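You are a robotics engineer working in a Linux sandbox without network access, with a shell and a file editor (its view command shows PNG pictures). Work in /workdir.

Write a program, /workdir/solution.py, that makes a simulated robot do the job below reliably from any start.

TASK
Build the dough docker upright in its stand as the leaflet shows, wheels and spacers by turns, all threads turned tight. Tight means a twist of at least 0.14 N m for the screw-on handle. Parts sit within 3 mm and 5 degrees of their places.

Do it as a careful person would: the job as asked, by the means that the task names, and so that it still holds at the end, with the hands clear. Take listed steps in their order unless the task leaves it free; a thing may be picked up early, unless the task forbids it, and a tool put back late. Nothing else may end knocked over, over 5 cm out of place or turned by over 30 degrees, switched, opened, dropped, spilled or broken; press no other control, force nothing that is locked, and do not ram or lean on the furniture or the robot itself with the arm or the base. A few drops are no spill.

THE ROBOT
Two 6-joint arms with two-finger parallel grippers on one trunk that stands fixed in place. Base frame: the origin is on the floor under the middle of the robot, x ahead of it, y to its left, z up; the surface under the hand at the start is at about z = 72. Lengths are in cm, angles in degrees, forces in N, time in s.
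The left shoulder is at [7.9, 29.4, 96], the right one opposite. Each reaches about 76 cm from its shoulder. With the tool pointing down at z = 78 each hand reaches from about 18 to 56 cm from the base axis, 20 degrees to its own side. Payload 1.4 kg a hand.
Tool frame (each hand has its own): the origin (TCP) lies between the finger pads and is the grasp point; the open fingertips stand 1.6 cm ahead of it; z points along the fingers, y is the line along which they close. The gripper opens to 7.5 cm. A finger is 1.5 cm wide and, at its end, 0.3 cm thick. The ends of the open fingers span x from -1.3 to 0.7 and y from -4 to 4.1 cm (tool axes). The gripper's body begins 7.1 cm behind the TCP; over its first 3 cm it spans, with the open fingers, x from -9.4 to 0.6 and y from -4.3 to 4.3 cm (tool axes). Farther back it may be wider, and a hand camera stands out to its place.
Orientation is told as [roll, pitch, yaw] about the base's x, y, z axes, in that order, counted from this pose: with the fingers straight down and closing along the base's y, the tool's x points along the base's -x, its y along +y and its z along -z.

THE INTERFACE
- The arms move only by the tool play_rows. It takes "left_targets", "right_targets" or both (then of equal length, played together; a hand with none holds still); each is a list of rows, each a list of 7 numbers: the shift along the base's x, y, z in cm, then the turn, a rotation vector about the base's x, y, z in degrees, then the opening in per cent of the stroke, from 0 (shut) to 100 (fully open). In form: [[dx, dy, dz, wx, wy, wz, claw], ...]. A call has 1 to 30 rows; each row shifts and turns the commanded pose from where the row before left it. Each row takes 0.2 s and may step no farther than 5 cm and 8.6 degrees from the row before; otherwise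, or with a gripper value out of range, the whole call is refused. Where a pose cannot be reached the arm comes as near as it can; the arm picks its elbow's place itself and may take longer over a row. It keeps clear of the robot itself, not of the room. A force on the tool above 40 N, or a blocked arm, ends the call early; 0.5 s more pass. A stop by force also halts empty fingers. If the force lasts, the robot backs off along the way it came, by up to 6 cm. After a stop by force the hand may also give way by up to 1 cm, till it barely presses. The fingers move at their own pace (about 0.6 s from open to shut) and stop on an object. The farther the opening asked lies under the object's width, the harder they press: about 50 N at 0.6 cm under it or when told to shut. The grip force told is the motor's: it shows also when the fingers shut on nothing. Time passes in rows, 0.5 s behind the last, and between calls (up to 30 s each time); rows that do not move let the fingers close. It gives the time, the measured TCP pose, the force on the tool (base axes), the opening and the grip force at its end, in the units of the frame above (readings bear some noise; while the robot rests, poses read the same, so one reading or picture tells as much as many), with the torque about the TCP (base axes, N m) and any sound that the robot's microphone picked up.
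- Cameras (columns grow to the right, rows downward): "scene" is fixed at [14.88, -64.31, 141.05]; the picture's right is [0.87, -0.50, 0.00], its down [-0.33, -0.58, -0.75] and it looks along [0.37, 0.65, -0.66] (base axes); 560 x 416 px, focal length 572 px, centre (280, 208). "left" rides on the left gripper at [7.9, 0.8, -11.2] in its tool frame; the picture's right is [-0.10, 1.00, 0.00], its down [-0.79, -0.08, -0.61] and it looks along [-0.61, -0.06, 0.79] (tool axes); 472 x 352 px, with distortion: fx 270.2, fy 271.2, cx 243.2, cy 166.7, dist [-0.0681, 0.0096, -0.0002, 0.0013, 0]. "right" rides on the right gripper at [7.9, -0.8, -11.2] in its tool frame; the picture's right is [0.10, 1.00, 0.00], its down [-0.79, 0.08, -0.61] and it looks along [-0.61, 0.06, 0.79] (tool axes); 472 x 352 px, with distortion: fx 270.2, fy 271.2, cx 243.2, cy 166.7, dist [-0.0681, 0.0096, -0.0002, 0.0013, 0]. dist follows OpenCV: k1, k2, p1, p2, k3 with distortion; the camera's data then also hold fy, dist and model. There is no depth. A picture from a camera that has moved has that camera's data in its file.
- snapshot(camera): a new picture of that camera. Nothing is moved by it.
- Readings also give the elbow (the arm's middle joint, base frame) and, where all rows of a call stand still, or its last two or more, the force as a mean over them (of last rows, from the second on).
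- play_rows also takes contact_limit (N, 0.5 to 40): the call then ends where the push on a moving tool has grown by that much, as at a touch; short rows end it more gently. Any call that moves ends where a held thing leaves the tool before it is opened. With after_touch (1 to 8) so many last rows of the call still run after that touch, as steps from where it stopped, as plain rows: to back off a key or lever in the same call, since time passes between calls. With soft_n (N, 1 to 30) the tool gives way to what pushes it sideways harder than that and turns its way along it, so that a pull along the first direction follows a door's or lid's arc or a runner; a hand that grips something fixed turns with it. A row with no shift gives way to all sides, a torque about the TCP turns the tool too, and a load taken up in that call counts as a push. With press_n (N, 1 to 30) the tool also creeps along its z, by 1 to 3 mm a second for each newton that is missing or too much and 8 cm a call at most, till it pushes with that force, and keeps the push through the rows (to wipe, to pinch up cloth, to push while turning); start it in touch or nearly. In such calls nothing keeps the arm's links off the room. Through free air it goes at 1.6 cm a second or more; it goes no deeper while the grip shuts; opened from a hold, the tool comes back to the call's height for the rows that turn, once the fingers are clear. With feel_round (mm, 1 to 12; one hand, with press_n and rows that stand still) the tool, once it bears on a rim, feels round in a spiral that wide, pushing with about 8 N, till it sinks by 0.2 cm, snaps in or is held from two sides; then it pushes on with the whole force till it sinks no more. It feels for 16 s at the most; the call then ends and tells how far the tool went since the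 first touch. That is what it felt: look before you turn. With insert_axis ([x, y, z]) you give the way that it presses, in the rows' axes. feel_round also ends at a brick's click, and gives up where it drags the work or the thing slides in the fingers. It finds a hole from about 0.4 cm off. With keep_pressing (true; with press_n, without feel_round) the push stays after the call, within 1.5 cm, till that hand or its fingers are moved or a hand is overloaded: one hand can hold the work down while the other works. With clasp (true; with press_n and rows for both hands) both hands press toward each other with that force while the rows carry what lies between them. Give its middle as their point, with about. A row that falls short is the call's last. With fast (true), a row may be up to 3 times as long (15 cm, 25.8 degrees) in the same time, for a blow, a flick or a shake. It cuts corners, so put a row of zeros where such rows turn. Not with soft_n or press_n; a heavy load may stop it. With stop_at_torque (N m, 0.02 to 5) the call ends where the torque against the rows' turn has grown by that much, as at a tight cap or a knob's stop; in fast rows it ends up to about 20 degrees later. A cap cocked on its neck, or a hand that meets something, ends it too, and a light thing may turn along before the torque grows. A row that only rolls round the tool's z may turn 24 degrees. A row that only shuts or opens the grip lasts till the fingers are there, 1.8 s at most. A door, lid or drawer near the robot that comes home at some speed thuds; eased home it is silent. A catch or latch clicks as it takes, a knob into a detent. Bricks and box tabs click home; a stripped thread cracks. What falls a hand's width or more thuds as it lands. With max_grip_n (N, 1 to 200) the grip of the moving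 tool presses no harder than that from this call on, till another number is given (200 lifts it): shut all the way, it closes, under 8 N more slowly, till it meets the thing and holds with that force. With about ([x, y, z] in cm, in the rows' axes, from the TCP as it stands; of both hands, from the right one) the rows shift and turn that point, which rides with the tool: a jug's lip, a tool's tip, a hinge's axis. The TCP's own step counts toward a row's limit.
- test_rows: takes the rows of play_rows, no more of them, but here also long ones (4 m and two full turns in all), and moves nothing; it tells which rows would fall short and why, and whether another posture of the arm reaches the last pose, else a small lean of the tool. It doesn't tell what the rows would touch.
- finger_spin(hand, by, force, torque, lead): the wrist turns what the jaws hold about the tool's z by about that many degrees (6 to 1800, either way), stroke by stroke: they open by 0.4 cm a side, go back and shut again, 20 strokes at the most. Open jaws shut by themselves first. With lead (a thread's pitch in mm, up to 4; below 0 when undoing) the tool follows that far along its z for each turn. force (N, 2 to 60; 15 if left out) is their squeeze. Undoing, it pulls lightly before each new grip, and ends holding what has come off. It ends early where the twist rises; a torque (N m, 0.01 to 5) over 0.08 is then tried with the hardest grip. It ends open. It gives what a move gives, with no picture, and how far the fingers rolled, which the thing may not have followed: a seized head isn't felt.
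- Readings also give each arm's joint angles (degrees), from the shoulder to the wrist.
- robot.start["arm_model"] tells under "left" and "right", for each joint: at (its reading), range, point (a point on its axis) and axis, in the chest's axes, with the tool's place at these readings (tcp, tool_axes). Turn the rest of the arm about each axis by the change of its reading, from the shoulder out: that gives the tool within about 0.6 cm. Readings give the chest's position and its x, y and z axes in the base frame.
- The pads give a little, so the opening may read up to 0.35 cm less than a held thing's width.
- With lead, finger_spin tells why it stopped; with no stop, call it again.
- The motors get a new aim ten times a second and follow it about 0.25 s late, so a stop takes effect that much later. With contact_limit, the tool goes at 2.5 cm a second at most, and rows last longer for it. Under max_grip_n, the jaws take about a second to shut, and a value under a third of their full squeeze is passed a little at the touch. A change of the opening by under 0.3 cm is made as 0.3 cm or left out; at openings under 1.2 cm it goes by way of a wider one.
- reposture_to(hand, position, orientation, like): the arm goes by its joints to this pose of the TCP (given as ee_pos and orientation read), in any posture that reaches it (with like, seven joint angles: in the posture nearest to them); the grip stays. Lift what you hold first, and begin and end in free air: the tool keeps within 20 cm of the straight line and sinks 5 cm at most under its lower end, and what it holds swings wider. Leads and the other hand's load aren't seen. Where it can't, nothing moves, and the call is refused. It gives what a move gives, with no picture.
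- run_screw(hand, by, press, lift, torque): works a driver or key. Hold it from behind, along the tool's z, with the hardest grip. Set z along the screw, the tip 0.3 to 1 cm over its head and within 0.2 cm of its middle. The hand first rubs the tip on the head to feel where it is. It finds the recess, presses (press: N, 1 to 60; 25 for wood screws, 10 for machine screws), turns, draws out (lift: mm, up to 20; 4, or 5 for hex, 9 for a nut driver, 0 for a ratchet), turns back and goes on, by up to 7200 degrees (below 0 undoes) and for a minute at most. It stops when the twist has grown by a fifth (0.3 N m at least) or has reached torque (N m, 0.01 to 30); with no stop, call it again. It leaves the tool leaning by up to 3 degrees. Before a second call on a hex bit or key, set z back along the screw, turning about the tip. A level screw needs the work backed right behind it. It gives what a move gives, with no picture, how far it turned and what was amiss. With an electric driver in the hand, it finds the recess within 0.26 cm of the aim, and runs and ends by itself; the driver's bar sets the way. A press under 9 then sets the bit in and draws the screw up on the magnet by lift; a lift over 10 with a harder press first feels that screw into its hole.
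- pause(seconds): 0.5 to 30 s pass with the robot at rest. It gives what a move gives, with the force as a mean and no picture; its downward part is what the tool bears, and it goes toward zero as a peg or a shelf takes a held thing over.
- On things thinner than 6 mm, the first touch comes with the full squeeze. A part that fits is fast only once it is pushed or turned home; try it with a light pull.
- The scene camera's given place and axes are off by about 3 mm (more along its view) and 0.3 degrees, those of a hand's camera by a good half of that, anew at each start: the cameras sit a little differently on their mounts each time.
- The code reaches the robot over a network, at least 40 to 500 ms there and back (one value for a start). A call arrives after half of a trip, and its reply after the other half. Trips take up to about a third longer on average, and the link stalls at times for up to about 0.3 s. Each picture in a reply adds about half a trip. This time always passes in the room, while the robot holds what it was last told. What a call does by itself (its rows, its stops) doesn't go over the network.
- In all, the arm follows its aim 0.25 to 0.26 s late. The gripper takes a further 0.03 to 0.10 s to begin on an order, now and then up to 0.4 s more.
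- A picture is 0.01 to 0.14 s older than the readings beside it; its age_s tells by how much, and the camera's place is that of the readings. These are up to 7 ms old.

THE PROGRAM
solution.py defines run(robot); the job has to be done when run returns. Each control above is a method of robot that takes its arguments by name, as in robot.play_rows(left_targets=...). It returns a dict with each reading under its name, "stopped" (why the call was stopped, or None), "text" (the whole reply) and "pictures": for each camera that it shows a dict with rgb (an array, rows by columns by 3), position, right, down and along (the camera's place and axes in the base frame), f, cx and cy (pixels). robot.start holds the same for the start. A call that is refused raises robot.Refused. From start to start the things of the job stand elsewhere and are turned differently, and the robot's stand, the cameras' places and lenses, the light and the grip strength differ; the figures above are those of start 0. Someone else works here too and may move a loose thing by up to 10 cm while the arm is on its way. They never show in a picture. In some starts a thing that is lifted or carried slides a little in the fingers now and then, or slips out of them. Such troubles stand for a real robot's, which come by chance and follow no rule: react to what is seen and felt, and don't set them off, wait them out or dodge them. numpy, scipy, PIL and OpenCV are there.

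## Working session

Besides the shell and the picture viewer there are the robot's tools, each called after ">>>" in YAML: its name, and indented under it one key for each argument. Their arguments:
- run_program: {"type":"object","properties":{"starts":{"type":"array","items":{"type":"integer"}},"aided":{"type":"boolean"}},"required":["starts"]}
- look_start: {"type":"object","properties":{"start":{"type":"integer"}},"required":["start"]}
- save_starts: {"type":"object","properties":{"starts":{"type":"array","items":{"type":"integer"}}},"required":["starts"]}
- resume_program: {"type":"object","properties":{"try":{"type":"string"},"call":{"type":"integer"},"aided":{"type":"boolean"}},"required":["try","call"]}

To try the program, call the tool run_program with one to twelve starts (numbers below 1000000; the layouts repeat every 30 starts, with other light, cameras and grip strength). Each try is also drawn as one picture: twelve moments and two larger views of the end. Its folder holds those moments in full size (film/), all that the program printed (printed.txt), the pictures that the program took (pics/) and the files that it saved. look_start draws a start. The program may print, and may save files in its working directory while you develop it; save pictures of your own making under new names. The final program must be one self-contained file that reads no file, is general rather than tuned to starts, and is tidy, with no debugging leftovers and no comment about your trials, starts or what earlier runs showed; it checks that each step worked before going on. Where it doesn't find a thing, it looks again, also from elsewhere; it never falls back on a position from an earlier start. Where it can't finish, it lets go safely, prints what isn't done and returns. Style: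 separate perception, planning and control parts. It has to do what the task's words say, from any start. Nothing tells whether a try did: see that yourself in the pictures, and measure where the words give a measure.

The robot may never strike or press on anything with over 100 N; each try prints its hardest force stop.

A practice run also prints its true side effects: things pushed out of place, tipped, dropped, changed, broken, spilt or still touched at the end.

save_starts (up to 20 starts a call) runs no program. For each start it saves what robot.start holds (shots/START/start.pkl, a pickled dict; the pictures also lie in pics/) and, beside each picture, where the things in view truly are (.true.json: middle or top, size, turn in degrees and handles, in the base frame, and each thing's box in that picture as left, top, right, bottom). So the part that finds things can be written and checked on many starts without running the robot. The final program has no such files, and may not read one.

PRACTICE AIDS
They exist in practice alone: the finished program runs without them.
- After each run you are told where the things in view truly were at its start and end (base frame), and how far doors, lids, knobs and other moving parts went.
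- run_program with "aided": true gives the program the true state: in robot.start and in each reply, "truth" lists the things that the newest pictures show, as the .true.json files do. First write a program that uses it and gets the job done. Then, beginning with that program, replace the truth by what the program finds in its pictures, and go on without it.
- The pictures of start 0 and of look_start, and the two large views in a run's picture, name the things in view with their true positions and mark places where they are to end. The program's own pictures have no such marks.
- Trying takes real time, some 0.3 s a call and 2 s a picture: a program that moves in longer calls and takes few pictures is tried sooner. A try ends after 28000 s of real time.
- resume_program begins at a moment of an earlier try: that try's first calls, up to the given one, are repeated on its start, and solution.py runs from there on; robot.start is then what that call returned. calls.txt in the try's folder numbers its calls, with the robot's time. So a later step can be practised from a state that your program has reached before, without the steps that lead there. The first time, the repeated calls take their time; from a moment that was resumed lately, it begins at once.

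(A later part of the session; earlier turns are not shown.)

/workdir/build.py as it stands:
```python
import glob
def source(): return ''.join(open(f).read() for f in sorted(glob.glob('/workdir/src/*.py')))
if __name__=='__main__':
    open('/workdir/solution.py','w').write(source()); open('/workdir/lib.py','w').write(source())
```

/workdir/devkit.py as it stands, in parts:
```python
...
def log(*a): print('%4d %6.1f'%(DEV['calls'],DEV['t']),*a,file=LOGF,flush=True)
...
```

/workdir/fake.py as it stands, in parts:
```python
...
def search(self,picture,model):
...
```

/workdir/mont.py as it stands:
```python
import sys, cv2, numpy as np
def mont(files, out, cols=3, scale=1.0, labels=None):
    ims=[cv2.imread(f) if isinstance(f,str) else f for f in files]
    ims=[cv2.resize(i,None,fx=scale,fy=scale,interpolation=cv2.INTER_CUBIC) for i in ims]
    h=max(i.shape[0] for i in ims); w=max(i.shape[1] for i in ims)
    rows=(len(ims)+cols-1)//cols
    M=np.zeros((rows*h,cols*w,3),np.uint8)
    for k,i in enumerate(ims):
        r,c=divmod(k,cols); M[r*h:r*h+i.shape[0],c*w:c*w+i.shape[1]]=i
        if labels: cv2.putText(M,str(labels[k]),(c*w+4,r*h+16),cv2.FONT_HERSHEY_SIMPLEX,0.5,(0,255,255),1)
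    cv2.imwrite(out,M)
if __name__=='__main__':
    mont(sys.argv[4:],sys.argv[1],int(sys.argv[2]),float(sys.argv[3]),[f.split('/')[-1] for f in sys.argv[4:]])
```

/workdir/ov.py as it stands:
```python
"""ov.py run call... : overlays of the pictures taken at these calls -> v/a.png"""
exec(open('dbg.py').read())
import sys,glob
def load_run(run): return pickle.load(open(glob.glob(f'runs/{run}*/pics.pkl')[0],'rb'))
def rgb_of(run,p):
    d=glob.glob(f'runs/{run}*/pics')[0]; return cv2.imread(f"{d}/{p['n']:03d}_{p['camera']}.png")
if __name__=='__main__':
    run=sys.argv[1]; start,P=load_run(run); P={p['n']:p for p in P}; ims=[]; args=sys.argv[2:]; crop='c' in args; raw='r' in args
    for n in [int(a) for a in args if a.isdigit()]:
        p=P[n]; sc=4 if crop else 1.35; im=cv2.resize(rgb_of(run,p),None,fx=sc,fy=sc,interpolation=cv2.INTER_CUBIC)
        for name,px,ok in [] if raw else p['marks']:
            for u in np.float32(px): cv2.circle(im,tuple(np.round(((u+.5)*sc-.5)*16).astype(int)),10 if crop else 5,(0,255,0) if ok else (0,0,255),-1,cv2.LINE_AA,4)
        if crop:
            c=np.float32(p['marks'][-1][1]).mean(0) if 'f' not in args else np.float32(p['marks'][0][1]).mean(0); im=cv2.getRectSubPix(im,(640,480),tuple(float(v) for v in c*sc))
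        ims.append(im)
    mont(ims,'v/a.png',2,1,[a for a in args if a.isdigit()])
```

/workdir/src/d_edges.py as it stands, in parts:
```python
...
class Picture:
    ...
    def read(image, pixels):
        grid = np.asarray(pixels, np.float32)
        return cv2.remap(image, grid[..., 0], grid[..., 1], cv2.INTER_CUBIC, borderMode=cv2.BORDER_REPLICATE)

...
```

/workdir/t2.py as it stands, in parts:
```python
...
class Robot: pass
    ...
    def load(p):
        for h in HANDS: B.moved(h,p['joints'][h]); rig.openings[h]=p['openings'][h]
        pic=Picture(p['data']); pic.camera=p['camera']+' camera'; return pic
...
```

```bash
cd /workdir && cat dbg.py | head -30; python3 - <<'E'
import json,glob
for s in range(30):
    f=glob.glob(f'shots/{s}/pics/*scene*.true.json')
    if not f: f=glob.glob(f'shots/{s}/*scene*.true.json')
    d=json.load(open(f[0])); T=d['things'] if isinstance(d,dict) else d
    if s==0: print([t for t in T if 'spindle' in t['name']], [t['name'] for t in T])
    print(s,[(t['name'][-12:],t.get('yaw')) for t in T if 'spindle' in t['name'] or 'board' in t['name'] or 'tray' in t['name'] or 'mat' in t['name']])
E
```

```text
import build; exec(compile(build.source(),'lib','exec'))
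import pickle, json, time
from mont import mont
np.set_printoptions(precision=2,suppress=True,linewidth=200)
def overlay(pic,outs,scale=3,crop=True,size=None,pad=12,gamma=1.0):
    im=cv2.resize((255*(pic.rgb[:,:,::-1]/255)**gamma).astype(np.uint8),None,fx=scale,fy=scale,interpolation=cv2.INTER_CUBIC)
    P=[o.pixels for o in outs if len(o.pixels)]
    for px in P:
        for u in px: cv2.circle(im,tuple(np.round(((u+.5)*scale-.5)*16).astype(int)),12,(0,255,0),-1,cv2.LINE_AA,4)
    if crop and P:
        a=np.vstack(P); c=(a.min(0)+a.max(0))/2; s=(a.max(0)-a.min(0)).max()/2+pad
        im=cv2.getRectSubPix(im,(int(2*s*scale),)*2,tuple(float(v) for v in c*scale))
    if size: im=cv2.resize(im,(size,int(size*im.shape[0]/im.shape[1])),interpolation=cv2.INTER_AREA)
    return im
def truth_of(s):
    T={}
    for c in ['scene','left','right']:
        for t in json.load(open(f'/workdir/shots/{s%30}/pics/000_{c}.true.json'))['things']:
            T[(t['name'],tuple(t['centre']))]=t
    o={}
    for (n,c),t in T.items(): o.setdefault(n,[]).append(t)
    return o
def start_of(s): return pickle.load(open(f'/workdir/shots/{s}/start.pkl','rb'))
def read_pose(r,h): return pose(r[h+'_ee_pos'],Rotation.from_euler('xyz',r[h+'_orientation'],degrees=True).as_matrix()@FINGERS_DOWN)
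[{'name': 'docker spindle', 'centre': [40.6, -26.4, 83.9], 'size': [2.4, 2.4, 21.8], 'yaw': -88.0, 'tilt': 0, 'foot_top_z': [73.0, 94.7], 'box': [296, 242, 320, 355]}] ['docker stand', 'docker spindle', 'spiked wheel', 'red spacer', 'spiked wheel', 'red spacer', 'spiked wheel', 'red spacer', 'spiked wheel', 'red spacer', 'spiked wheel', 'screw-on handle', 'docker parts board', 'spiked wheel board', 'docker leaflet']
0 [('cker spindle', -88.0), (' parts board', -88.0), (' wheel board', -91.0)]
1 [('cker spindle', -87.0), (' parts board', -87.0), (' wheel board', -98.0)]
2 [('cker spindle', -92.0), (' parts board', -92.0), (' wheel board', -88.0)]
3 [('cker spindle', -89.0), (' parts board', -89.0), (' wheel board', -90.0)]
4 [('cker spindle', -90.0), (' wheel board', -87.0), (' parts board', -90.0)]
5 [('cker spindle', -87.0), (' parts board', -87.0), (' wheel board', -91.0)]
6 [('cker spindle', -84.0), (' parts board', -84.0), (' wheel board', -86.0)]
7 [('cker spindle', -88.0), (' wheel board', -94.0), (' parts board', -88.0)]
8 [('cker spindle', -92.0), (' wheel board', -89.0), (' parts board', -92.0)]
9 [('cker spindle', -90.0), (' parts board', -90.0), (' wheel board', -90.0)]
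10 [('cker spindle', -90.0), (' parts board', -90.0), (' wheel board', -86.0)]
11 [('cker spindle', -92.0), (' parts board', -92.0), (' wheel board', -87.0)]
12 [('cker spindle', -88.0), (' wheel board', -85.0), (' parts board', -88.0)]
13 [('cker spindle', -88.0), (' parts board', -88.0), (' wheel board', -84.0)]
14 [('cker spindle', -90.0), (' parts board', -90.0), (' wheel board', -90.0)]
15 [('cker spindle', -87.0), (' parts board', -87.0), (' wheel board', -88.0)]
16 [('cker spindle', -84.0), (' parts board', -84.0), (' wheel board', -83.0)]
17 [('cker spindle', -90.0), (' parts board', -90.0), (' wheel board', -82.0)]
18 [('cker spindle', -88.0), (' parts board', -88.0), (' wheel board', -90.0)]
19 [('cker spindle', -87.0), (' parts board', -87.0), (' wheel board', -90.0)]
20 [('cker spindle', -91.0), (' parts board', -91.0), (' wheel board', -90.0)]
21 [('cker spindle', -93.0), (' parts board', -93.0), (' wheel board', -91.0)]
22 [('cker spindle', -93.0), (' parts board', -93.0), (' wheel board', -90.0)]
23 [('cker spindle', -95.0), (' parts board', -95.0), (' wheel board', -93.0)]
24 [('cker spindle', -96.0), (' wheel board', -90.0), (' parts board', -96.0)]
25 [('cker spindle', -89.0), (' parts board', -89.0), (' wheel board', -92.0)]
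26 [('cker spindle', -91.0), (' parts board', -91.0), (' wheel board', -90.0)]
27 [('cker spindle', -87.0), (' parts board', -87.0), (' wheel board', -80.0)]
28 [('cker spindle', -87.0), (' parts board', -87.0), (' wheel board', -88.0)]
29 [('cker spindle', -94.0), (' wheel board', -90.0), (' parts board', -94.0)]
```

```bash
cd /workdir && grep "OFF engage" runs/021_start6/log.txt | awk 'NR%2==1' | cut -c1-120; python3 - <<'E'
import pickle
start,P=pickle.load(open('/workdir/runs/021_start6/pics.pkl','rb'))
last=None
for p in P[:140]:
    if p['truth']:
        t=[(x['name'],x['centre'],x['yaw'],x['tilt']) for x in p['truth'] if 'spindle' in x['name'] or 'stand' in x['name']]
        if t!=last: print(p['n'],p['camera'],t)
        last=t
E
```

```text
  84  135.1  OFF engage [ 0.12 -0.09 -0.1 ] tilt 1.4 yaw 2.8 [0.07 0.07 0.04]
 101  151.6  OFF engage [ 0.17 -0.16 -0.02] tilt 0.6 yaw -0.9 [0.08 0.09 0.03]
 110  160.1  OFF engage [ 0.15 -0.17 -0.04] tilt 0.3 yaw -0.8 [0.07 0.09 0.03]
 125  174.6  OFF engage [ 0.17 -0.2  -0.04] tilt 0.3 yaw -0.1 [0.07 0.08 0.03]
 143  201.9  OFF engage [-0.01 -0.01 -0.11] tilt 0.2 yaw -0.1 [0.06 0.09 0.03]
 155  213.9  OFF engage [-0.01  0.01 -0.13] tilt 0.6 yaw 0.2 [0.06 0.09 0.03]
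 178  237.0  OFF engage [-0.   -0.   -0.08] tilt 0.7 yaw -1.0 [0.06 0.09 0.03]
 210  268.7  OFF engage [-0.04 -0.02 -0.08] tilt 0.5 yaw -0.0 [0.06 0.09 0.03]
 232  301.0  OFF engage [-0.   -0.02 -0.09] tilt 0.8 yaw 0.4 [0.06 0.09 0.03]
 243  312.1  OFF engage [ 0.01 -0.01 -0.06] tilt 1.0 yaw -0.1 [0.06 0.09 0.03]
 253  322.0  OFF engage [ 0.09 -0.07 -0.08] tilt 0.6 yaw -0.3 [0.05 0.09 0.03]
 275  344.4  OFF engage [ 0.09 -0.08 -0.09] tilt 0.2 yaw 0.1 [0.06 0.09 0.03]
 301  380.0  OFF engage [ 0.06 -0.09 -0.07] tilt 0.7 yaw -0.0 [0.06 0.09 0.03]
 312  390.9  OFF engage [ 0.04 -0.04 -0.06] tilt 0.6 yaw -0.1 [0.06 0.09 0.03]
 333  411.9  OFF engage [-0.04 -0.01 -0.08] tilt 0.5 yaw -0.1 [0.06 0.09 0.03]
 348  427.2  OFF engage [-0.   -0.02 -0.1 ] tilt 0.6 yaw -0.3 [0.05 0.09 0.03]
 366  454.9  OFF engage [ 0.02 -0.03 -0.1 ] tilt 0.6 yaw 1.0 [0.06 0.09 0.03]
 392  481.4  OFF engage [ 0.04 -0.03 -0.09] tilt 0.6 yaw -0.1 [0.06 0.09 0.03]
 414  503.7  OFF engage [ 0.05 -0.05 -0.08] tilt 0.3 yaw -0.2 [0.05 0.08 0.03]
 447  537.0  OFF engage [-0.   -0.03 -0.11] tilt 0.6 yaw -0.4 [0.05 0.09 0.03]
 466  565.7  OFF engage [-0.02 -0.04 -0.1 ] tilt 0.5 yaw 0.5 [0.06 0.08 0.03]
 482  581.7  OFF engage [ 0.06 -0.06 -0.06] tilt 0.4 yaw -0.3 [0.06 0.09 0.03]
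 492  591.4  OFF engage [-0.03 -0.   -0.07] tilt 0.9 yaw 0.4 [0.06 0.09 0.03]
 502  601.1  OFF engage [-0.01 -0.02 -0.06] tilt 0.8 yaw -0.7 [0.06 0.09 0.03]
 541  649.9  OFF engage [ 0.11 -0.08 -0.09] tilt 0.7 yaw 0.8 [0.06 0.09 0.03]
 556  665.0  OFF engage [ 0.01 -0.02 -0.13] tilt 0.7 yaw -0.0 [0.06 0.09 0.03]
 567  675.9  OFF engage [ 0.03 -0.04 -0.1 ] tilt 0.7 yaw 0.4 [0.06 0.09 0.03]
 593  702.1  OFF engage [ 0.03 -0.07 -0.06] tilt 0.5 yaw -0.3 [0.05 0.09 0.03]
7 right [('docker stand', [32.4, -11.3, 74.6], -62.0, 0), ('docker spindle', [36.4, -48.0, 83.9], -84.0, 0)]
42 right [('docker stand', [32.4, -11.3, 74.6], -62.0, 0), ('docker spindle', [36.1, -47.8, 88.3], -84.0, 1)]
44 right [('docker stand', [32.4, -11.3, 74.6], -62.0, 0), ('docker spindle', [32.0, -11.2, 90.8], -65.0, 1)]
46 left [('docker stand', [32.4, -11.3, 74.6], -62.0, 0), ('docker spindle', [32.0, -11.2, 90.8], -67.0, 1)]
52 left [('docker stand', [32.4, -11.3, 74.6], -62.0, 0), ('docker spindle', [32.4, -11.3, 88.3], -67.0, 1)]
61 left [('docker stand', [32.4, -11.3, 74.6], -62.0, 0), ('docker spindle', [32.3, -11.2, 88.3], -67.0, 1)]
70 left [('docker stand', [32.4, -11.3, 74.6], -62.0, 0), ('docker spindle', [32.6, -11.1, 88.3], -68.0, 1)]
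79 left [('docker stand', [32.4, -11.3, 74.6], -62.0, 0), ('docker spindle', [32.5, -11.1, 88.2], -68.0, 0)]
84 left [('docker stand', [32.4, -11.3, 74.6], -62.0, 0), ('docker spindle', [32.5, -11.1, 87.8], -68.0, 1)]
86 left [('docker stand', [32.4, -11.3, 74.6], -62.0, 0), ('docker spindle', [32.3, -11.5, 88.7], -71.0, 0)]
94 left [('docker stand', [32.4, -11.3, 74.6], -62.0, 0), ('docker spindle', [32.6, -11.5, 88.4], -71.0, 1)]
99 left [('docker stand', [32.4, -11.3, 74.6], -62.0, 0), ('docker spindle', [32.5, -11.4, 88.3], -71.0, 1)]
101 left [('docker stand', [32.4, -11.3, 74.6], -62.0, 0), ('docker spindle', [32.5, -11.4, 87.9], -71.0, 1)]
103 left [('docker stand', [32.4, -11.3, 74.6], -62.0, 0), ('docker spindle', [32.1, -11.9, 88.6], -70.0, 0)]
107 left [('docker stand', [32.4, -11.3, 74.6], -62.0, 0), ('docker spindle', [32.4, -11.5, 88.3], -70.0, 1)]
110 left [('docker stand', [32.4, -11.3, 74.6], -62.0, 0), ('docker spindle', [32.4, -11.4, 87.9], -70.0, 1)]
112 left [('docker stand', [32.4, -11.3, 74.6], -62.0, 0), ('docker spindle', [32.1, -11.6, 88.7], -70.0, 1)]
122 left [('docker stand', [32.4, -11.3, 74.6], -62.0, 0), ('docker spindle', [32.4, -11.5, 88.2], -69.0, 1)]
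125 left [('docker stand', [32.4, -11.3, 74.6], -62.0, 0), ('docker spindle', [32.4, -11.4, 87.9], -69.0, 1)]
127 left [('docker stand', [32.4, -11.3, 74.6], -62.0, 0), ('docker spindle', [32.1, -11.6, 88.6], -69.0, 1)]
131 right [('docker stand', [32.4, -11.3, 74.6], -62.0, 0), ('docker spindle', [32.2, -11.8, 90.9], -69.0, 1)]
137 left [('docker stand', [32.4, -11.3, 74.6], -62.0, 0), ('docker spindle', [32.4, -11.4, 88.3], -68.0, 1)]
141 left [('docker stand', [32.4, -11.3, 74.6], -62.0, 0), ('docker spindle', [32.4, -11.3, 88.3], -68.0, 1)]
143 left [('docker stand', [32.4, -11.3, 74.6], -62.0, 0), ('docker spindle', [32.4, -11.4, 87.8], -68.0, 1)]
145 left [('docker stand', [32.4, -11.3, 74.6], -62.0, 0), ('docker spindle', [32.3, -11.4, 88.8], -68.0, 1)]
150 left [('docker stand', [32.4, -11.3, 74.6], -62.0, 0), ('docker spindle', [32.5, -11.2, 88.4], -67.0, 1)]
155 left [('docker stand', [32.4, -11.3, 74.6], -62.0, 0), ('docker spindle', [32.4, -11.3, 87.8], -67.0, 0)]
157 left [('docker stand', [32.4, -11.3, 74.6], -62.0, 0), ('docker spindle', [32.3, -11.4, 88.9], -67.0, 1)]
167 left [('docker stand', [32.4, -11.3, 74.6], -62.0, 0), ('docker spindle', [32.5, -11.4, 88.3], -68.0, 1)]
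178 left [('docker stand', [32.4, -11.3, 74.6], -62.0, 0), ('docker spindle', [32.5, -11.4, 87.8], -68.0, 1)]
180 left [('docker stand', [32.4, -11.3, 74.6], -62.0, 0), ('docker spindle', [32.4, -11.6, 88.8], -68.0, 0)]
183 left [('docker stand', [32.4, -11.3, 74.6], -62.0, 0), ('docker spindle', [32.5, -11.4, 88.4], -67.0, 1)]
192 left [('docker stand', [32.4, -11.3, 74.6], -62.0, 0), ('docker spindle', [32.7, -11.1, 88.4], -67.0, 2)]
201 left [('docker stand', [32.4, -11.3, 74.6], -62.0, 0), ('docker spindle', [32.5, -11.3, 88.3], -67.0, 1)]
208 left [('docker stand', [32.4, -11.3, 74.6], -62.0, 0), ('docker spindle', [32.5, -11.3, 88.4], -67.0, 1)]
210 left [('docker stand', [32.4, -11.3, 74.6], -62.0, 0), ('docker spindle', [32.5, -11.4, 87.8], -67.0, 1)]
212 left [('docker stand', [32.4, -11.3, 74.6], -62.0, 0), ('docker spindle', [32.4, -11.4, 88.8], -67.0, 1)]
216 right [('docker stand', [32.4, -11.3, 74.6], -62.0, 0), ('docker spindle', [32.5, -11.5, 91.1], -67.0, 1)]
218 left [('docker stand', [32.4, -11.3, 74.6], -62.0, 0), ('docker spindle', [32.4, -11.5, 91.0], -67.0, 1)]
225 left [('docker stand', [32.4, -11.3, 74.6], -62.0, 0), ('docker spindle', [32.4, -11.4, 88.3], -67.0, 1)]
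230 left [('docker stand', [32.4, -11.3, 74.6], -62.0, 0), ('docker spindle', [32.5, -11.3, 88.4], -67.0, 1)]
232 left [('docker stand', [32.4, -11.3, 74.6], -62.0, 0), ('docker spindle', [32.4, -11.3, 87.8], -67.0, 0)]
234 left [('docker stand', [32.4, -11.3, 74.6], -62.0, 0), ('docker spindle', [32.4, -11.4, 89.0], -67.0, 1)]
239 left [('docker stand', [32.4, -11.3, 74.6], -62.0, 0), ('docker spindle', [32.6, -11.4, 88.4], -68.0, 1)]
241 left [('docker stand', [32.4, -11.3, 74.6], -62.0, 0), ('docker spindle', [32.5, -11.4, 88.5], -67.0, 1)]
243 left [('docker stand', [32.4, -11.3, 74.6], -62.0, 0), ('docker spindle', [32.5, -11.3, 87.8], -67.0, 0)]
245 left [('docker stand', [32.4, -11.3, 74.6], -62.0, 0), ('docker spindle', [32.2, -11.5, 88.5], -67.0, 1)]
250 left [('docker stand', [32.4, -11.3, 74.6], -62.0, 0), ('docker spindle', [32.5, -11.4, 88.3], -67.0, 1)]
253 left [('docker stand', [32.4, -11.3, 74.6], -62.0, 0), ('docker spindle', [32.5, -11.4, 87.8], -67.0, 1)]
255 left [('docker stand', [32.4, -11.3, 74.6], -62.0, 0), ('docker spindle', [32.3, -11.6, 88.6], -67.0, 1)]
265 left [('docker stand', [32.4, -11.3, 74.6], -62.0, 0), ('docker spindle', [32.5, -11.5, 88.4], -67.0, 2)]
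273 left [('docker stand', [32.4, -11.3, 74.6], -62.0, 0), ('docker spindle', [32.4, -11.4, 88.3], -67.0, 2)]
275 left [('docker stand', [32.4, -11.3, 74.6], -62.0, 0), ('docker spindle', [32.4, -11.5, 87.8], -67.0, 1)]
277 left [('docker stand', [32.4, -11.3, 74.6], -62.0, 0), ('docker spindle', [32.3, -11.5, 88.7], -67.0, 1)]
281 right [('docker stand', [32.4, -11.3, 74.6], -62.0, 0), ('docker spindle', [32.4, -11.5, 91.1], -67.0, 1)]
290 left [('docker stand', [32.4, -11.3, 74.6], -62.0, 0), ('docker spindle', [32.4, -11.4, 88.3], -67.0, 2)]
299 left [('docker stand', [32.4, -11.3, 74.6], -62.0, 0), ('docker spindle', [32.3, -11.4, 88.2], -67.0, 1)]
301 left [('docker stand', [32.4, -11.3, 74.6], -62.0, 0), ('docker spindle', [32.3, -11.4, 87.8], -67.0, 1)]
303 left [('docker stand', [32.4, -11.3, 74.6], -62.0, 0), ('docker spindle', [32.2, -11.5, 88.7], -67.0, 1)]
309 left [('docker stand', [32.4, -11.3, 74.6], -62.0, 0), ('docker spindle', [32.5, -11.4, 88.4], -67.0, 2)]
312 left [('docker stand', [32.4, -11.3, 74.6], -62.0, 0), ('docker spindle', [32.5, -11.4, 87.8], -67.0, 1)]
314 left [('docker stand', [32.4, -11.3, 74.6], -62.0, 0), ('docker spindle', [32.4, -11.6, 89.1], -67.0, 1)]
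320 left [('docker stand', [32.4, -11.3, 74.6], -62.0, 0), ('docker spindle', [32.4, -11.4, 88.2], -67.0, 2)]
329 left [('docker stand', [32.4, -11.3, 74.6], -62.0, 0), ('docker spindle', [32.5, -11.5, 88.2], -67.0, 2)]
333 left [('docker stand', [32.4, -11.3, 74.6], -62.0, 0), ('docker spindle', [32.4, -11.5, 87.8], -67.0, 1)]
335 left [('docker stand', [32.4, -11.3, 74.6], -62.0, 0), ('docker spindle', [32.4, -11.5, 88.9], -67.0, 2)]
345 left [('docker stand', [32.4, -11.3, 74.6], -62.0, 0), ('docker spindle', [32.6, -11.5, 88.5], -67.0, 2)]
348 left [('docker stand', [32.4, -11.3, 74.6], -62.0, 0), ('docker spindle', [32.5, -11.5, 87.8], -67.0, 1)]
350 left [('docker stand', [32.4, -11.3, 74.6], -62.0, 0), ('docker spindle', [32.5, -11.5, 88.8], -67.0, 2)]
354 right [('docker stand', [32.4, -11.3, 74.6], -62.0, 0), ('docker spindle', [32.5, -11.5, 91.1], -67.0, 2)]
356 left [('docker stand', [32.4, -11.3, 74.6], -62.0, 0), ('docker spindle', [32.4, -11.5, 91.1], -67.0, 2)]
360 left [('docker stand', [32.4, -11.3, 74.6], -62.0, 0), ('docker spindle', [32.5, -11.3, 88.2], -67.0, 1)]
364 left [('docker stand', [32.4, -11.3, 74.6], -62.0, 0), ('docker spindle', [32.4, -11.3, 88.3], -66.0, 1)]
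366 left [('docker stand', [32.4, -11.3, 74.6], -62.0, 0), ('docker spindle', [32.4, -11.4, 87.8], -66.0, 1)]
368 left [('docker stand', [32.4, -11.3, 74.6], -62.0, 0), ('docker spindle', [32.4, -11.4, 88.9], -67.0, 1)]
378 left [('docker stand', [32.4, -11.3, 74.6], -62.0, 0), ('docker spindle', [32.5, -11.5, 88.3], -67.0, 1)]
387 left [('docker stand', [32.4, -11.3, 74.6], -62.0, 0), ('docker spindle', [32.4, -11.4, 88.4], -67.0, 2)]
390 left [('docker stand', [32.4, -11.3, 74.6], -62.0, 0), ('docker spindle', [32.5, -11.4, 88.4], -67.0, 2)]
392 left [('docker stand', [32.4, -11.3, 74.6], -62.0, 0), ('docker spindle', [32.5, -11.4, 87.8], -67.0, 1)]
394 left [('docker stand', [32.4, -11.3, 74.6], -62.0, 0), ('docker spindle', [32.4, -11.5, 88.8], -67.0, 1)]
403 left [('docker stand', [32.4, -11.3, 74.6], -62.0, 0), ('docker spindle', [32.4, -11.4, 88.3], -67.0, 2)]
412 left [('docker stand', [32.4, -11.3, 74.6], -62.0, 0), ('docker spindle', [32.5, -11.5, 88.2], -67.0, 2)]
414 left [('docker stand', [32.4, -11.3, 74.6], -62.0, 0), ('docker spindle', [32.5, -11.5, 87.8], -67.0, 1)]
416 left [('docker stand', [32.4, -11.3, 74.6], -62.0, 0), ('docker spindle', [32.3, -11.6, 88.6], -67.0, 1)]
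424 left [('docker stand', [32.4, -11.3, 74.6], -62.0, 0), ('docker spindle', [32.5, -11.4, 88.4], -67.0, 2)]
433 left [('docker stand', [32.4, -11.3, 74.6], -62.0, 0), ('docker spindle', [32.7, -11.4, 88.4], -67.0, 2)]
442 left [('docker stand', [32.4, -11.3, 74.6], -62.0, 0), ('docker spindle', [32.6, -11.4, 88.5], -67.0, 2)]
445 left [('docker stand', [32.4, -11.3, 74.6], -62.0, 0), ('docker spindle', [32.5, -11.4, 88.3], -67.0, 2)]
447 left [('docker stand', [32.4, -11.3, 74.6], -62.0, 0), ('docker spindle', [32.5, -11.5, 87.8], -67.0, 1)]
449 left [('docker stand', [32.4, -11.3, 74.6], -62.0, 0), ('docker spindle', [32.3, -11.5, 88.8], -67.0, 1)]
453 right [('docker stand', [32.4, -11.3, 74.6], -62.0, 0), ('docker spindle', [32.4, -11.5, 91.0], -67.0, 1)]
455 left [('docker stand', [32.4, -11.3, 74.6], -62.0, 0), ('docker spindle', [32.3, -11.6, 90.9], -67.0, 1)]
463 left [('docker stand', [32.4, -11.3, 74.6], -62.0, 0), ('docker spindle', [32.4, -11.5, 88.2], -66.0, 1)]
466 left [('docker stand', [32.4, -11.3, 74.6], -62.0, 0), ('docker spindle', [32.4, -11.4, 87.8], -66.0, 1)]
468 left [('docker stand', [32.4, -11.3, 74.6], -62.0, 0), ('docker spindle', [32.3, -11.3, 89.0], -66.0, 2)]
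478 left [('docker stand', [32.4, -11.3, 74.6], -62.0, 0), ('docker spindle', [32.4, -11.5, 88.2], -67.0, 2)]
480 left [('docker stand', [32.4, -11.3, 74.6], -62.0, 0), ('docker spindle', [32.5, -11.4, 88.3], -67.0, 2)]
482 left [('docker stand', [32.4, -11.3, 74.6], -62.0, 0), ('docker spindle', [32.4, -11.5, 87.8], -67.0, 1)]
484 left [('docker stand', [32.4, -11.3, 74.6], -62.0, 0), ('docker spindle', [32.3, -11.5, 88.8], -67.0, 1)]
489 left [('docker stand', [32.4, -11.3, 74.6], -62.0, 0), ('docker spindle', [32.5, -11.5, 88.3], -67.0, 2)]
492 left [('docker stand', [32.4, -11.3, 74.6], -62.0, 0), ('docker spindle', [32.5, -11.5, 87.8], -67.0, 1)]
494 left [('docker stand', [32.4, -11.3, 74.6], -62.0, 0), ('docker spindle', [32.3, -11.6, 88.8], -67.0, 2)]
498 left [('docker stand', [32.4, -11.3, 74.6], -62.0, 0), ('docker spindle', [32.5, -11.5, 88.2], -68.0, 2)]
500 left [('docker stand', [32.4, -11.3, 74.6], -62.0, 0), ('docker spindle', [32.5, -11.5, 88.3], -68.0, 2)]
502 left [('docker stand', [32.4, -11.3, 74.6], -62.0, 0), ('docker spindle', [32.5, -11.5, 87.8], -68.0, 2)]
504 left [('docker stand', [32.4, -11.3, 74.6], -62.0, 0), ('docker spindle', [32.2, -11.6, 88.8], -67.0, 2)]
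508 right [('docker stand', [32.4, -11.3, 74.6], -62.0, 0), ('docker spindle', [32.2, -11.7, 90.7], -67.0, 2)]
520 left [('docker stand', [32.4, -11.3, 74.6], -62.0, 0), ('docker spindle', [32.4, -11.6, 88.1], -66.0, 1)]
526 left [('docker stand', [32.4, -11.3, 74.6], -62.0, 0), ('docker spindle', [32.4, -11.7, 88.2], -66.0, 1)]
532 left [('docker stand', [32.4, -11.3, 74.6], -62.0, 0), ('docker spindle', [32.4, -11.6, 88.2], -66.0, 1)]
539 left [('docker stand', [32.4, -11.3, 74.6], -62.0, 0), ('docker spindle', [32.4, -11.5, 88.2], -66.0, 1)]
541 left [('docker stand', [32.4, -11.3, 74.6], -62.0, 0), ('docker spindle', [32.4, -11.4, 87.8], -66.0, 1)]
543 left [('docker stand', [32.4, -11.3, 74.6], -62.0, 0), ('docker spindle', [32.4, -11.4, 88.8], -66.0, 1)]
548 left [('docker stand', [32.4, -11.3, 74.6], -62.0, 0), ('docker spindle', [32.5, -11.5, 88.3], -67.0, 2)]
```

```bash
cd /workdir && ls runs/021_start6/pics | sed -n '1,40p' | tr '\n' ' '; echo; sed -n '1,3p;28,50p' runs/021_start6/calls.txt | cut -c1-110; python3 -c "
import pickle
s,P=pickle.load(open('runs/021_start6/pics.pkl','rb')); print([(p['n'],p['camera']) for p in P[:25]])"
```

```text
000_left.json 000_left.png 000_right.json 000_right.png 000_scene.json 000_scene.png 009_right.json 009_right.png 012_right.json 012_right.png 014_right.json 014_right.png 020_left.json 020_left.png 022_left.json 022_left.png 025_left.json 025_left.png 029_left.json 029_left.png 031_left.json 031_left.png 036_right.json 036_right.png 038_right.json 038_right.png 044_right.json 044_right.png 048_right.json 048_right.png 051_right.json 051_right.png 055_right.json 055_right.png 058_right.json 058_right.png 061_left.json 061_left.png 068_left.json 068_left.png 
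1 1.1 s play_rows
2 2.4 s play_rows
3 6.0 s play_rows
28 66.9 s play_rows
29 67.2 s snapshot
30 69.9 s play_rows
31 73.1 s play_rows
32 75.8 s play_rows
33 76.1 s snapshot
34 78.1 s play_rows
35 79.3 s play_rows
36 79.6 s snapshot
37 80.9 s play_rows
38 82.0 s play_rows
39 82.3 s snapshot
40 83.9 s play_rows
41 85.6 s play_rows
42 85.9 s snapshot
43 90.7 s play_rows
44 91.0 s snapshot
45 97.0 s play_rows
46 97.3 s snapshot
47 99.0 s play_rows
48 100.0 s play_rows
49 101.0 s play_rows
50 102.0 s play_rows
[(7, 'right'), (9, 'right'), (11, 'right'), (15, 'left'), (17, 'left'), (19, 'left'), (22, 'left'), (24, 'left'), (27, 'right'), (29, 'right'), (33, 'right'), (36, 'right'), (39, 'right'), (42, 'right'), (44, 'right'), (46, 'left'), (52, 'left'), (61, 'left'), (70, 'left'), (79, 'left'), (82, 'left'), (84, 'left'), (86, 'left'), (94, 'left'), (99, 'left')]
```

```bash
cd /workdir && python3 - <<'E'
s=open('ov.py').read()
s=s.replace('''def load_run(run): return pickle.load(open(glob.glob(f'runs/{run}*/pics.pkl')[0],'rb'))
def rgb_of(run,p):
    d=glob.glob(f'runs/{run}*/pics')[0]; return cv2.imread(f"{d}/{p['n']:03d}_{p['camera']}.png")''','''def load_run(run):
    d='runs/'+run; start,P=pickle.load(open(d+'/pics.pkl','rb'))
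    F=sorted([f for f in glob.glob(d+'/pics/*.png') if int(f.split('/')[-1].split('_')[0])>0],key=lambda f:int(f.split('/')[-1].split('_')[0]))
    if len(F)!=len(P): print('files',len(F),'pics',len(P))
    for p,f in zip(P[::-1],F[::-1]) if len(F)>len(P) else zip(P,F): p['file']=f
    return start,P
def rgb_of(run,p): return cv2.imread(p['file'])''')
open('ov.py','w').write(s)
E
python3 ov.py 021_start6 42 44 46 52
```

```text
(no output)
```

View /workdir/v/a.png

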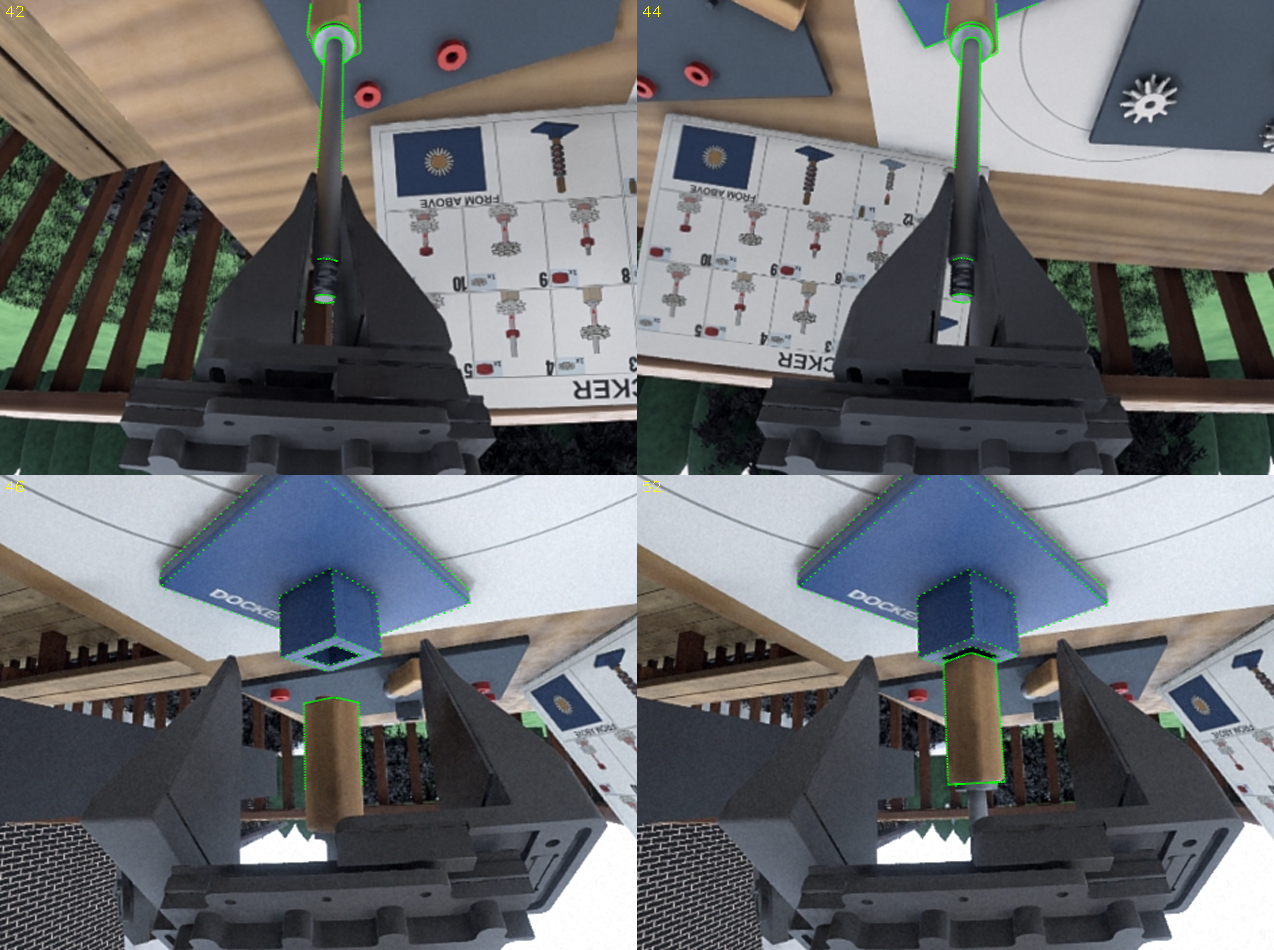

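```bash
cd /workdir && cat > t1.py <<'E'
exec(open('ov.py').read().split("if __name__")[0])
ims=[]
for run in ['021_start6','021_start1','021_start3','021_start14']:
    st,P=load_run(run)
    Q=[p for p in P if any(m[0]=='spindle' for m in p['marks']) and any(m[0]=='stand' for m in p['marks']) and p['n']>44][1:2]
    for p in Q:
        im=cv2.resize(rgb_of(run,p),None,fx=5,fy=5,interpolation=cv2.INTER_CUBIC)
        c=np.float32([m for m in p['marks'] if m[0]=='spindle'][0][1]).mean(0)
        ims.append(cv2.getRectSubPix(im,(380,760),tuple(float(v) for v in c*5-[0,80]))[::-1,::-1].copy()); print(run,p['n'],[(x['name'],x['yaw']) for x in p['truth'] if 'spindle' in x['name'] or 'stand' in x['name']])
mont(ims,'v/a.png',4,1)
E
python3 t1.py
```

```text
021_start6 52 [('docker stand', -62.0), ('docker spindle', -67.0)]
021_start1 47 [('docker stand', -78.0), ('docker spindle', -85.0)]
021_start3 47 [('docker stand', 177.0), ('docker spindle', -6.0)]
021_start14 55 [('docker stand', -177.0), ('docker spindle', 2.0)]
```

View /workdir/v/a.png

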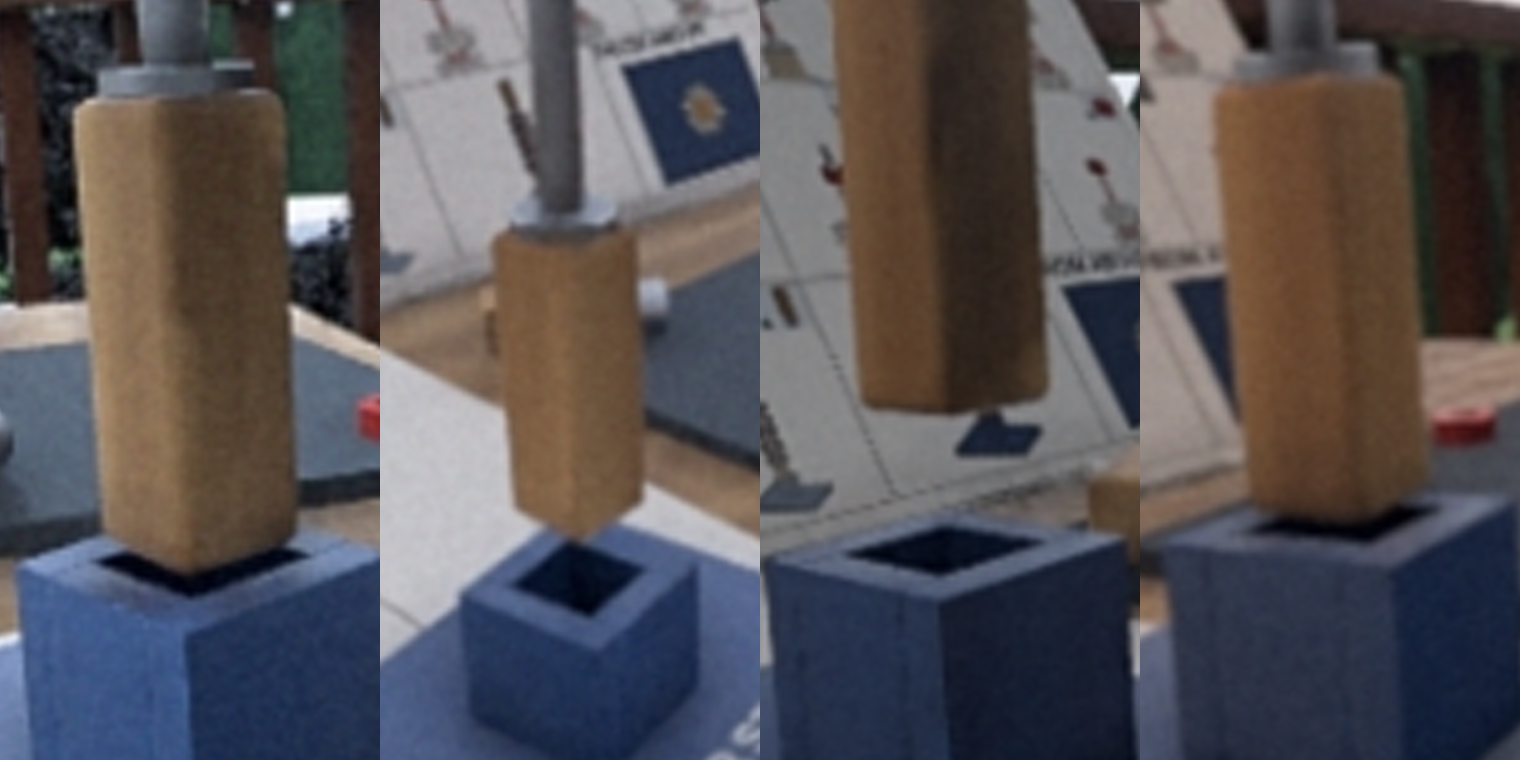

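```bash
cd /workdir && cat > sm.py <<'E'
"""sm.py run... : one line per step"""
import sys,re,glob
for d in [d for a in sys.argv[1:] for d in sorted(glob.glob(f'runs/{a}'))]:
    L=open(d+'/log.txt').read().split('\n'); print('==',d)
    idx=[i for i,l in enumerate(L) if ' STEP ' in l]+[len(L)-2]
    for a,b in zip(idx,idx[1:]):
        S=L[a:b]; c=lambda w:sum(w in l for l in S); n=lambda l:int(l.split()[0]); t=lambda l:float(l.split()[1])
        ev=[]; prev=''
        for l in S:
            if ' OFF ' in l:
                v=re.search(r'\[(.*?)\]',l).group(1).split(); v=' '.join('%.2f'%float(x) for x in v)
                if 'OFF engage' in l and 'OFF align' in prev[0]: ev.append('(%s > %s)'%(prev[1],v))
                prev=(l,v)
        pk=[l.split('PICK')[1].split() for l in S if 'PICK' in l]
        print('%4d %-9s calls %3d t %3.0f trims %3d push %d'%(n(S[0]),' '.join(S[0].split()[3:]),n(L[b])-n(S[0]),t(L[b])-t(S[0]),c('go trim'),c('OFF push')),','.join(p[2 if p[1].isdigit() else 1][0]+p[p.index('tilt')+1] for p in pk),' '.join(ev)[:170])
        for l in S:
            if ' SAY ' in l or 'NOVISIT' in l: print('       ',l[:150])
E
python3 sm.py 021_start1 021_start3 021_start14
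```

```text
== runs/021_start1
  30 spindle 0 calls 326 t 341 trims 191 push 1 r25 (0.38 -0.04 0.08 > 0.30 0.14 -0.06) (0.20 0.08 0.06 > 0.29 -0.15 -0.06) (0.12 -0.18 0.45 > 0.23 -0.10 -0.05) (0.13 -0.05 0.33 > -0.01 0.21 -0.05) (0.08 -0.09 0.23 > 0.08 
         191  227.7 SAY the spindle does not go onto its seat.
         271  310.9 SAY the spindle does not go onto its seat.
 356 wheel 0   calls  38 t  59 trims   6 push 2 l31 (-0.00 0.01 0.35 > -0.09 -0.08 -0.70)
 394 spacer 1  calls  51 t  68 trims  19 push 2 r31 (-0.04 -0.03 0.19 > -0.11 0.02 -0.95)
 445 wheel 2   calls  60 t  75 trims  21 push 3 l31 (-0.05 -0.03 0.34 > -0.24 -0.18 -0.73)
 505 spacer 3  calls  40 t  54 trims   6 push 2 r31 (-0.01 0.03 0.45 > -0.14 0.08 -0.70)
 545 wheel 4   calls  33 t  52 trims   1 push 2 l31 (-0.03 -0.05 0.28 > -0.19 -0.13 -0.95)
 578 spacer 5  calls  38 t  60 trims   6 push 2 r31 (0.01 -0.01 0.31 > 0.12 -0.08 -0.47)
 616 wheel 6   calls  44 t  62 trims  12 push 2 l31 (-0.04 -0.07 0.20 > -0.20 -0.16 -0.91)
 660 spacer 7  calls  41 t  58 trims   9 push 2 r31 (0.03 -0.00 0.58 > 0.01 0.14 -0.57)
 701 wheel 8   calls  45 t  61 trims  11 push 1 l31 (-0.04 -0.08 0.25 > -0.05 -0.12 -0.73)
 746 handle 9  calls 207 t 451 trims  25 push 0 r24,r0 (-0.09 0.10 0.26 > -0.14 0.00 -0.29)
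== runs/021_start3
  30 spindle 0 calls  97 t 104 trims  51 push 1 r20 (0.02 0.13 0.07 > -0.09 0.14 -0.18) (0.18 0.10 0.45 > -0.06 0.15 -0.17) (0.12 0.15 0.06 > -0.12 0.10 -0.39)
 127 wheel 0   calls  47 t  65 trims  13 push 2 l31 (0.03 0.01 0.20 > 0.09 -0.03 -0.90)
 174 spacer 1  calls  36 t  53 trims   4 push 2 r31 (-0.01 -0.05 0.21 > 0.07 0.01 -1.13)
 210 wheel 2   calls  47 t  65 trims  15 push 2 l31 (-0.01 -0.03 0.14 > -0.05 0.12 -0.86)
 257 spacer 3  calls  46 t  62 trims  14 push 2 r31 (-0.02 -0.04 0.34 > 0.14 0.11 -0.62)
 303 wheel 4   calls  42 t  58 trims  10 push 2 l31 (-0.00 0.04 0.30 > -0.15 0.11 -0.48)
 345 spacer 5  calls  44 t  65 trims  12 push 2 r31 (0.05 0.07 0.39 > -0.01 0.04 -0.58)
 389 wheel 6   calls  49 t  65 trims  17 push 2 l31 (0.01 0.01 0.38 > -0.09 0.10 -0.84)
 438 spacer 7  calls 239 t 244 trims 113 push 2 r4,r4,r31 (-0.13 0.32 0.45 > -0.13 0.44 0.10) (0.35 0.24 0.44 > 0.41 0.28 0.17) (-0.01 0.13 0.33 > 0.13 0.42 0.13) (0.14 0.24 0.33 > 0.09 0.61 0.26) (0.02 0.04 0.33 > 0.06 0.06 -0.
         440  614.7 SAY TEXT right hand out of reach, approached as far as the arm can: row 14 (row 14: the arm would meet the robot's body; short by 1.3 cm a
         440  614.7   NOVISIT right go
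         440  614.7 SAY there is no free way to the spacer.
         624  774.9 SAY the spacer does not go onto its seat.
 677 wheel 8   calls  40 t  58 trims  10 push 1 l31 (0.06 0.00 0.26 > -0.01 0.02 -0.85)
 717 handle 9  calls 163 t 382 trims  26 push 0 r0 (0.24 0.03 0.15 > 0.12 0.04 -0.46)
== runs/021_start14
  30 spindle 0 calls 185 t 250 trims 114 push 1 r20 (-0.10 0.24 0.14 > 0.17 0.26 0.06) (0.24 0.11 0.43 > 0.07 0.12 0.04) (0.12 0.07 0.51 > -0.09 0.04 0.05) (0.14 0.08 0.43 > 0.00 0.10 0.05) (0.14 0.09 0.37 > -0.17 0.23 -0.
         165  256.2 SAY the spindle does not go onto its seat.
 215 wheel 0   calls  64 t  98 trims  26 push 2 l31 (0.05 -0.03 0.01 > -0.03 -0.01 -0.58)
 279 spacer 1  calls  47 t  82 trims  15 push 2 r31 (-0.04 -0.03 0.41 > -0.12 -0.13 -0.78)
 326 wheel 2   calls 143 t 192 trims  73 push 2 l31 (0.01 0.15 0.39 > 0.21 -0.02 0.50) (0.24 -0.16 0.20 > 0.41 -0.35 0.06) (0.08 -0.04 0.25 > 0.31 -0.25 -0.67)
 469 spacer 3  calls  39 t  70 trims   7 push 2 r31 (-0.04 0.03 0.42 > -0.12 -0.05 -0.72)
 508 wheel 4   calls  62 t  96 trims  24 push 2 l31 (0.09 -0.02 0.35 > -0.01 -0.04 -1.28)
 570 spacer 5  calls  51 t 100 trims  13 push 2 l31,r31 (0.01 -0.03 0.27 > -0.06 -0.10 -0.79)
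         572  884.6 SAY TEXT left hand out of reach, approached as far as the arm can: row 29 (row 29: the arm would meet the robot's body; short by 1.8 cm an
         572  884.6   NOVISIT left go
         572  884.6 SAY there is no free way to the spacer.
 621 wheel 6   calls  82 t 127 trims  42 push 2 l31 (-0.26 -0.25 0.11 > -0.13 -0.22 -0.74)
 703 spacer 7  calls  86 t 171 trims  16 push 2 r4,r31 (-0.04 0.00 0.30 > -0.06 -0.09 -0.84)
         726 1151.9 SAY the spacer and its seat cannot be seen together.
         735 1172.2 SAY the spacer and its seat cannot be seen together.
 789 wheel 8   calls  76 t 143 trims  12 push 1 l31 (0.01 0.00 0.32 > 0.02 0.03 0.34) (-0.01 0.02 0.39 > 0.04 -0.02 -0.57)
 865 handle 9  calls 138 t 391 trims   7 push 0 r14 (0.00 -0.01 0.46 > 0.09 0.13 -0.35)
```

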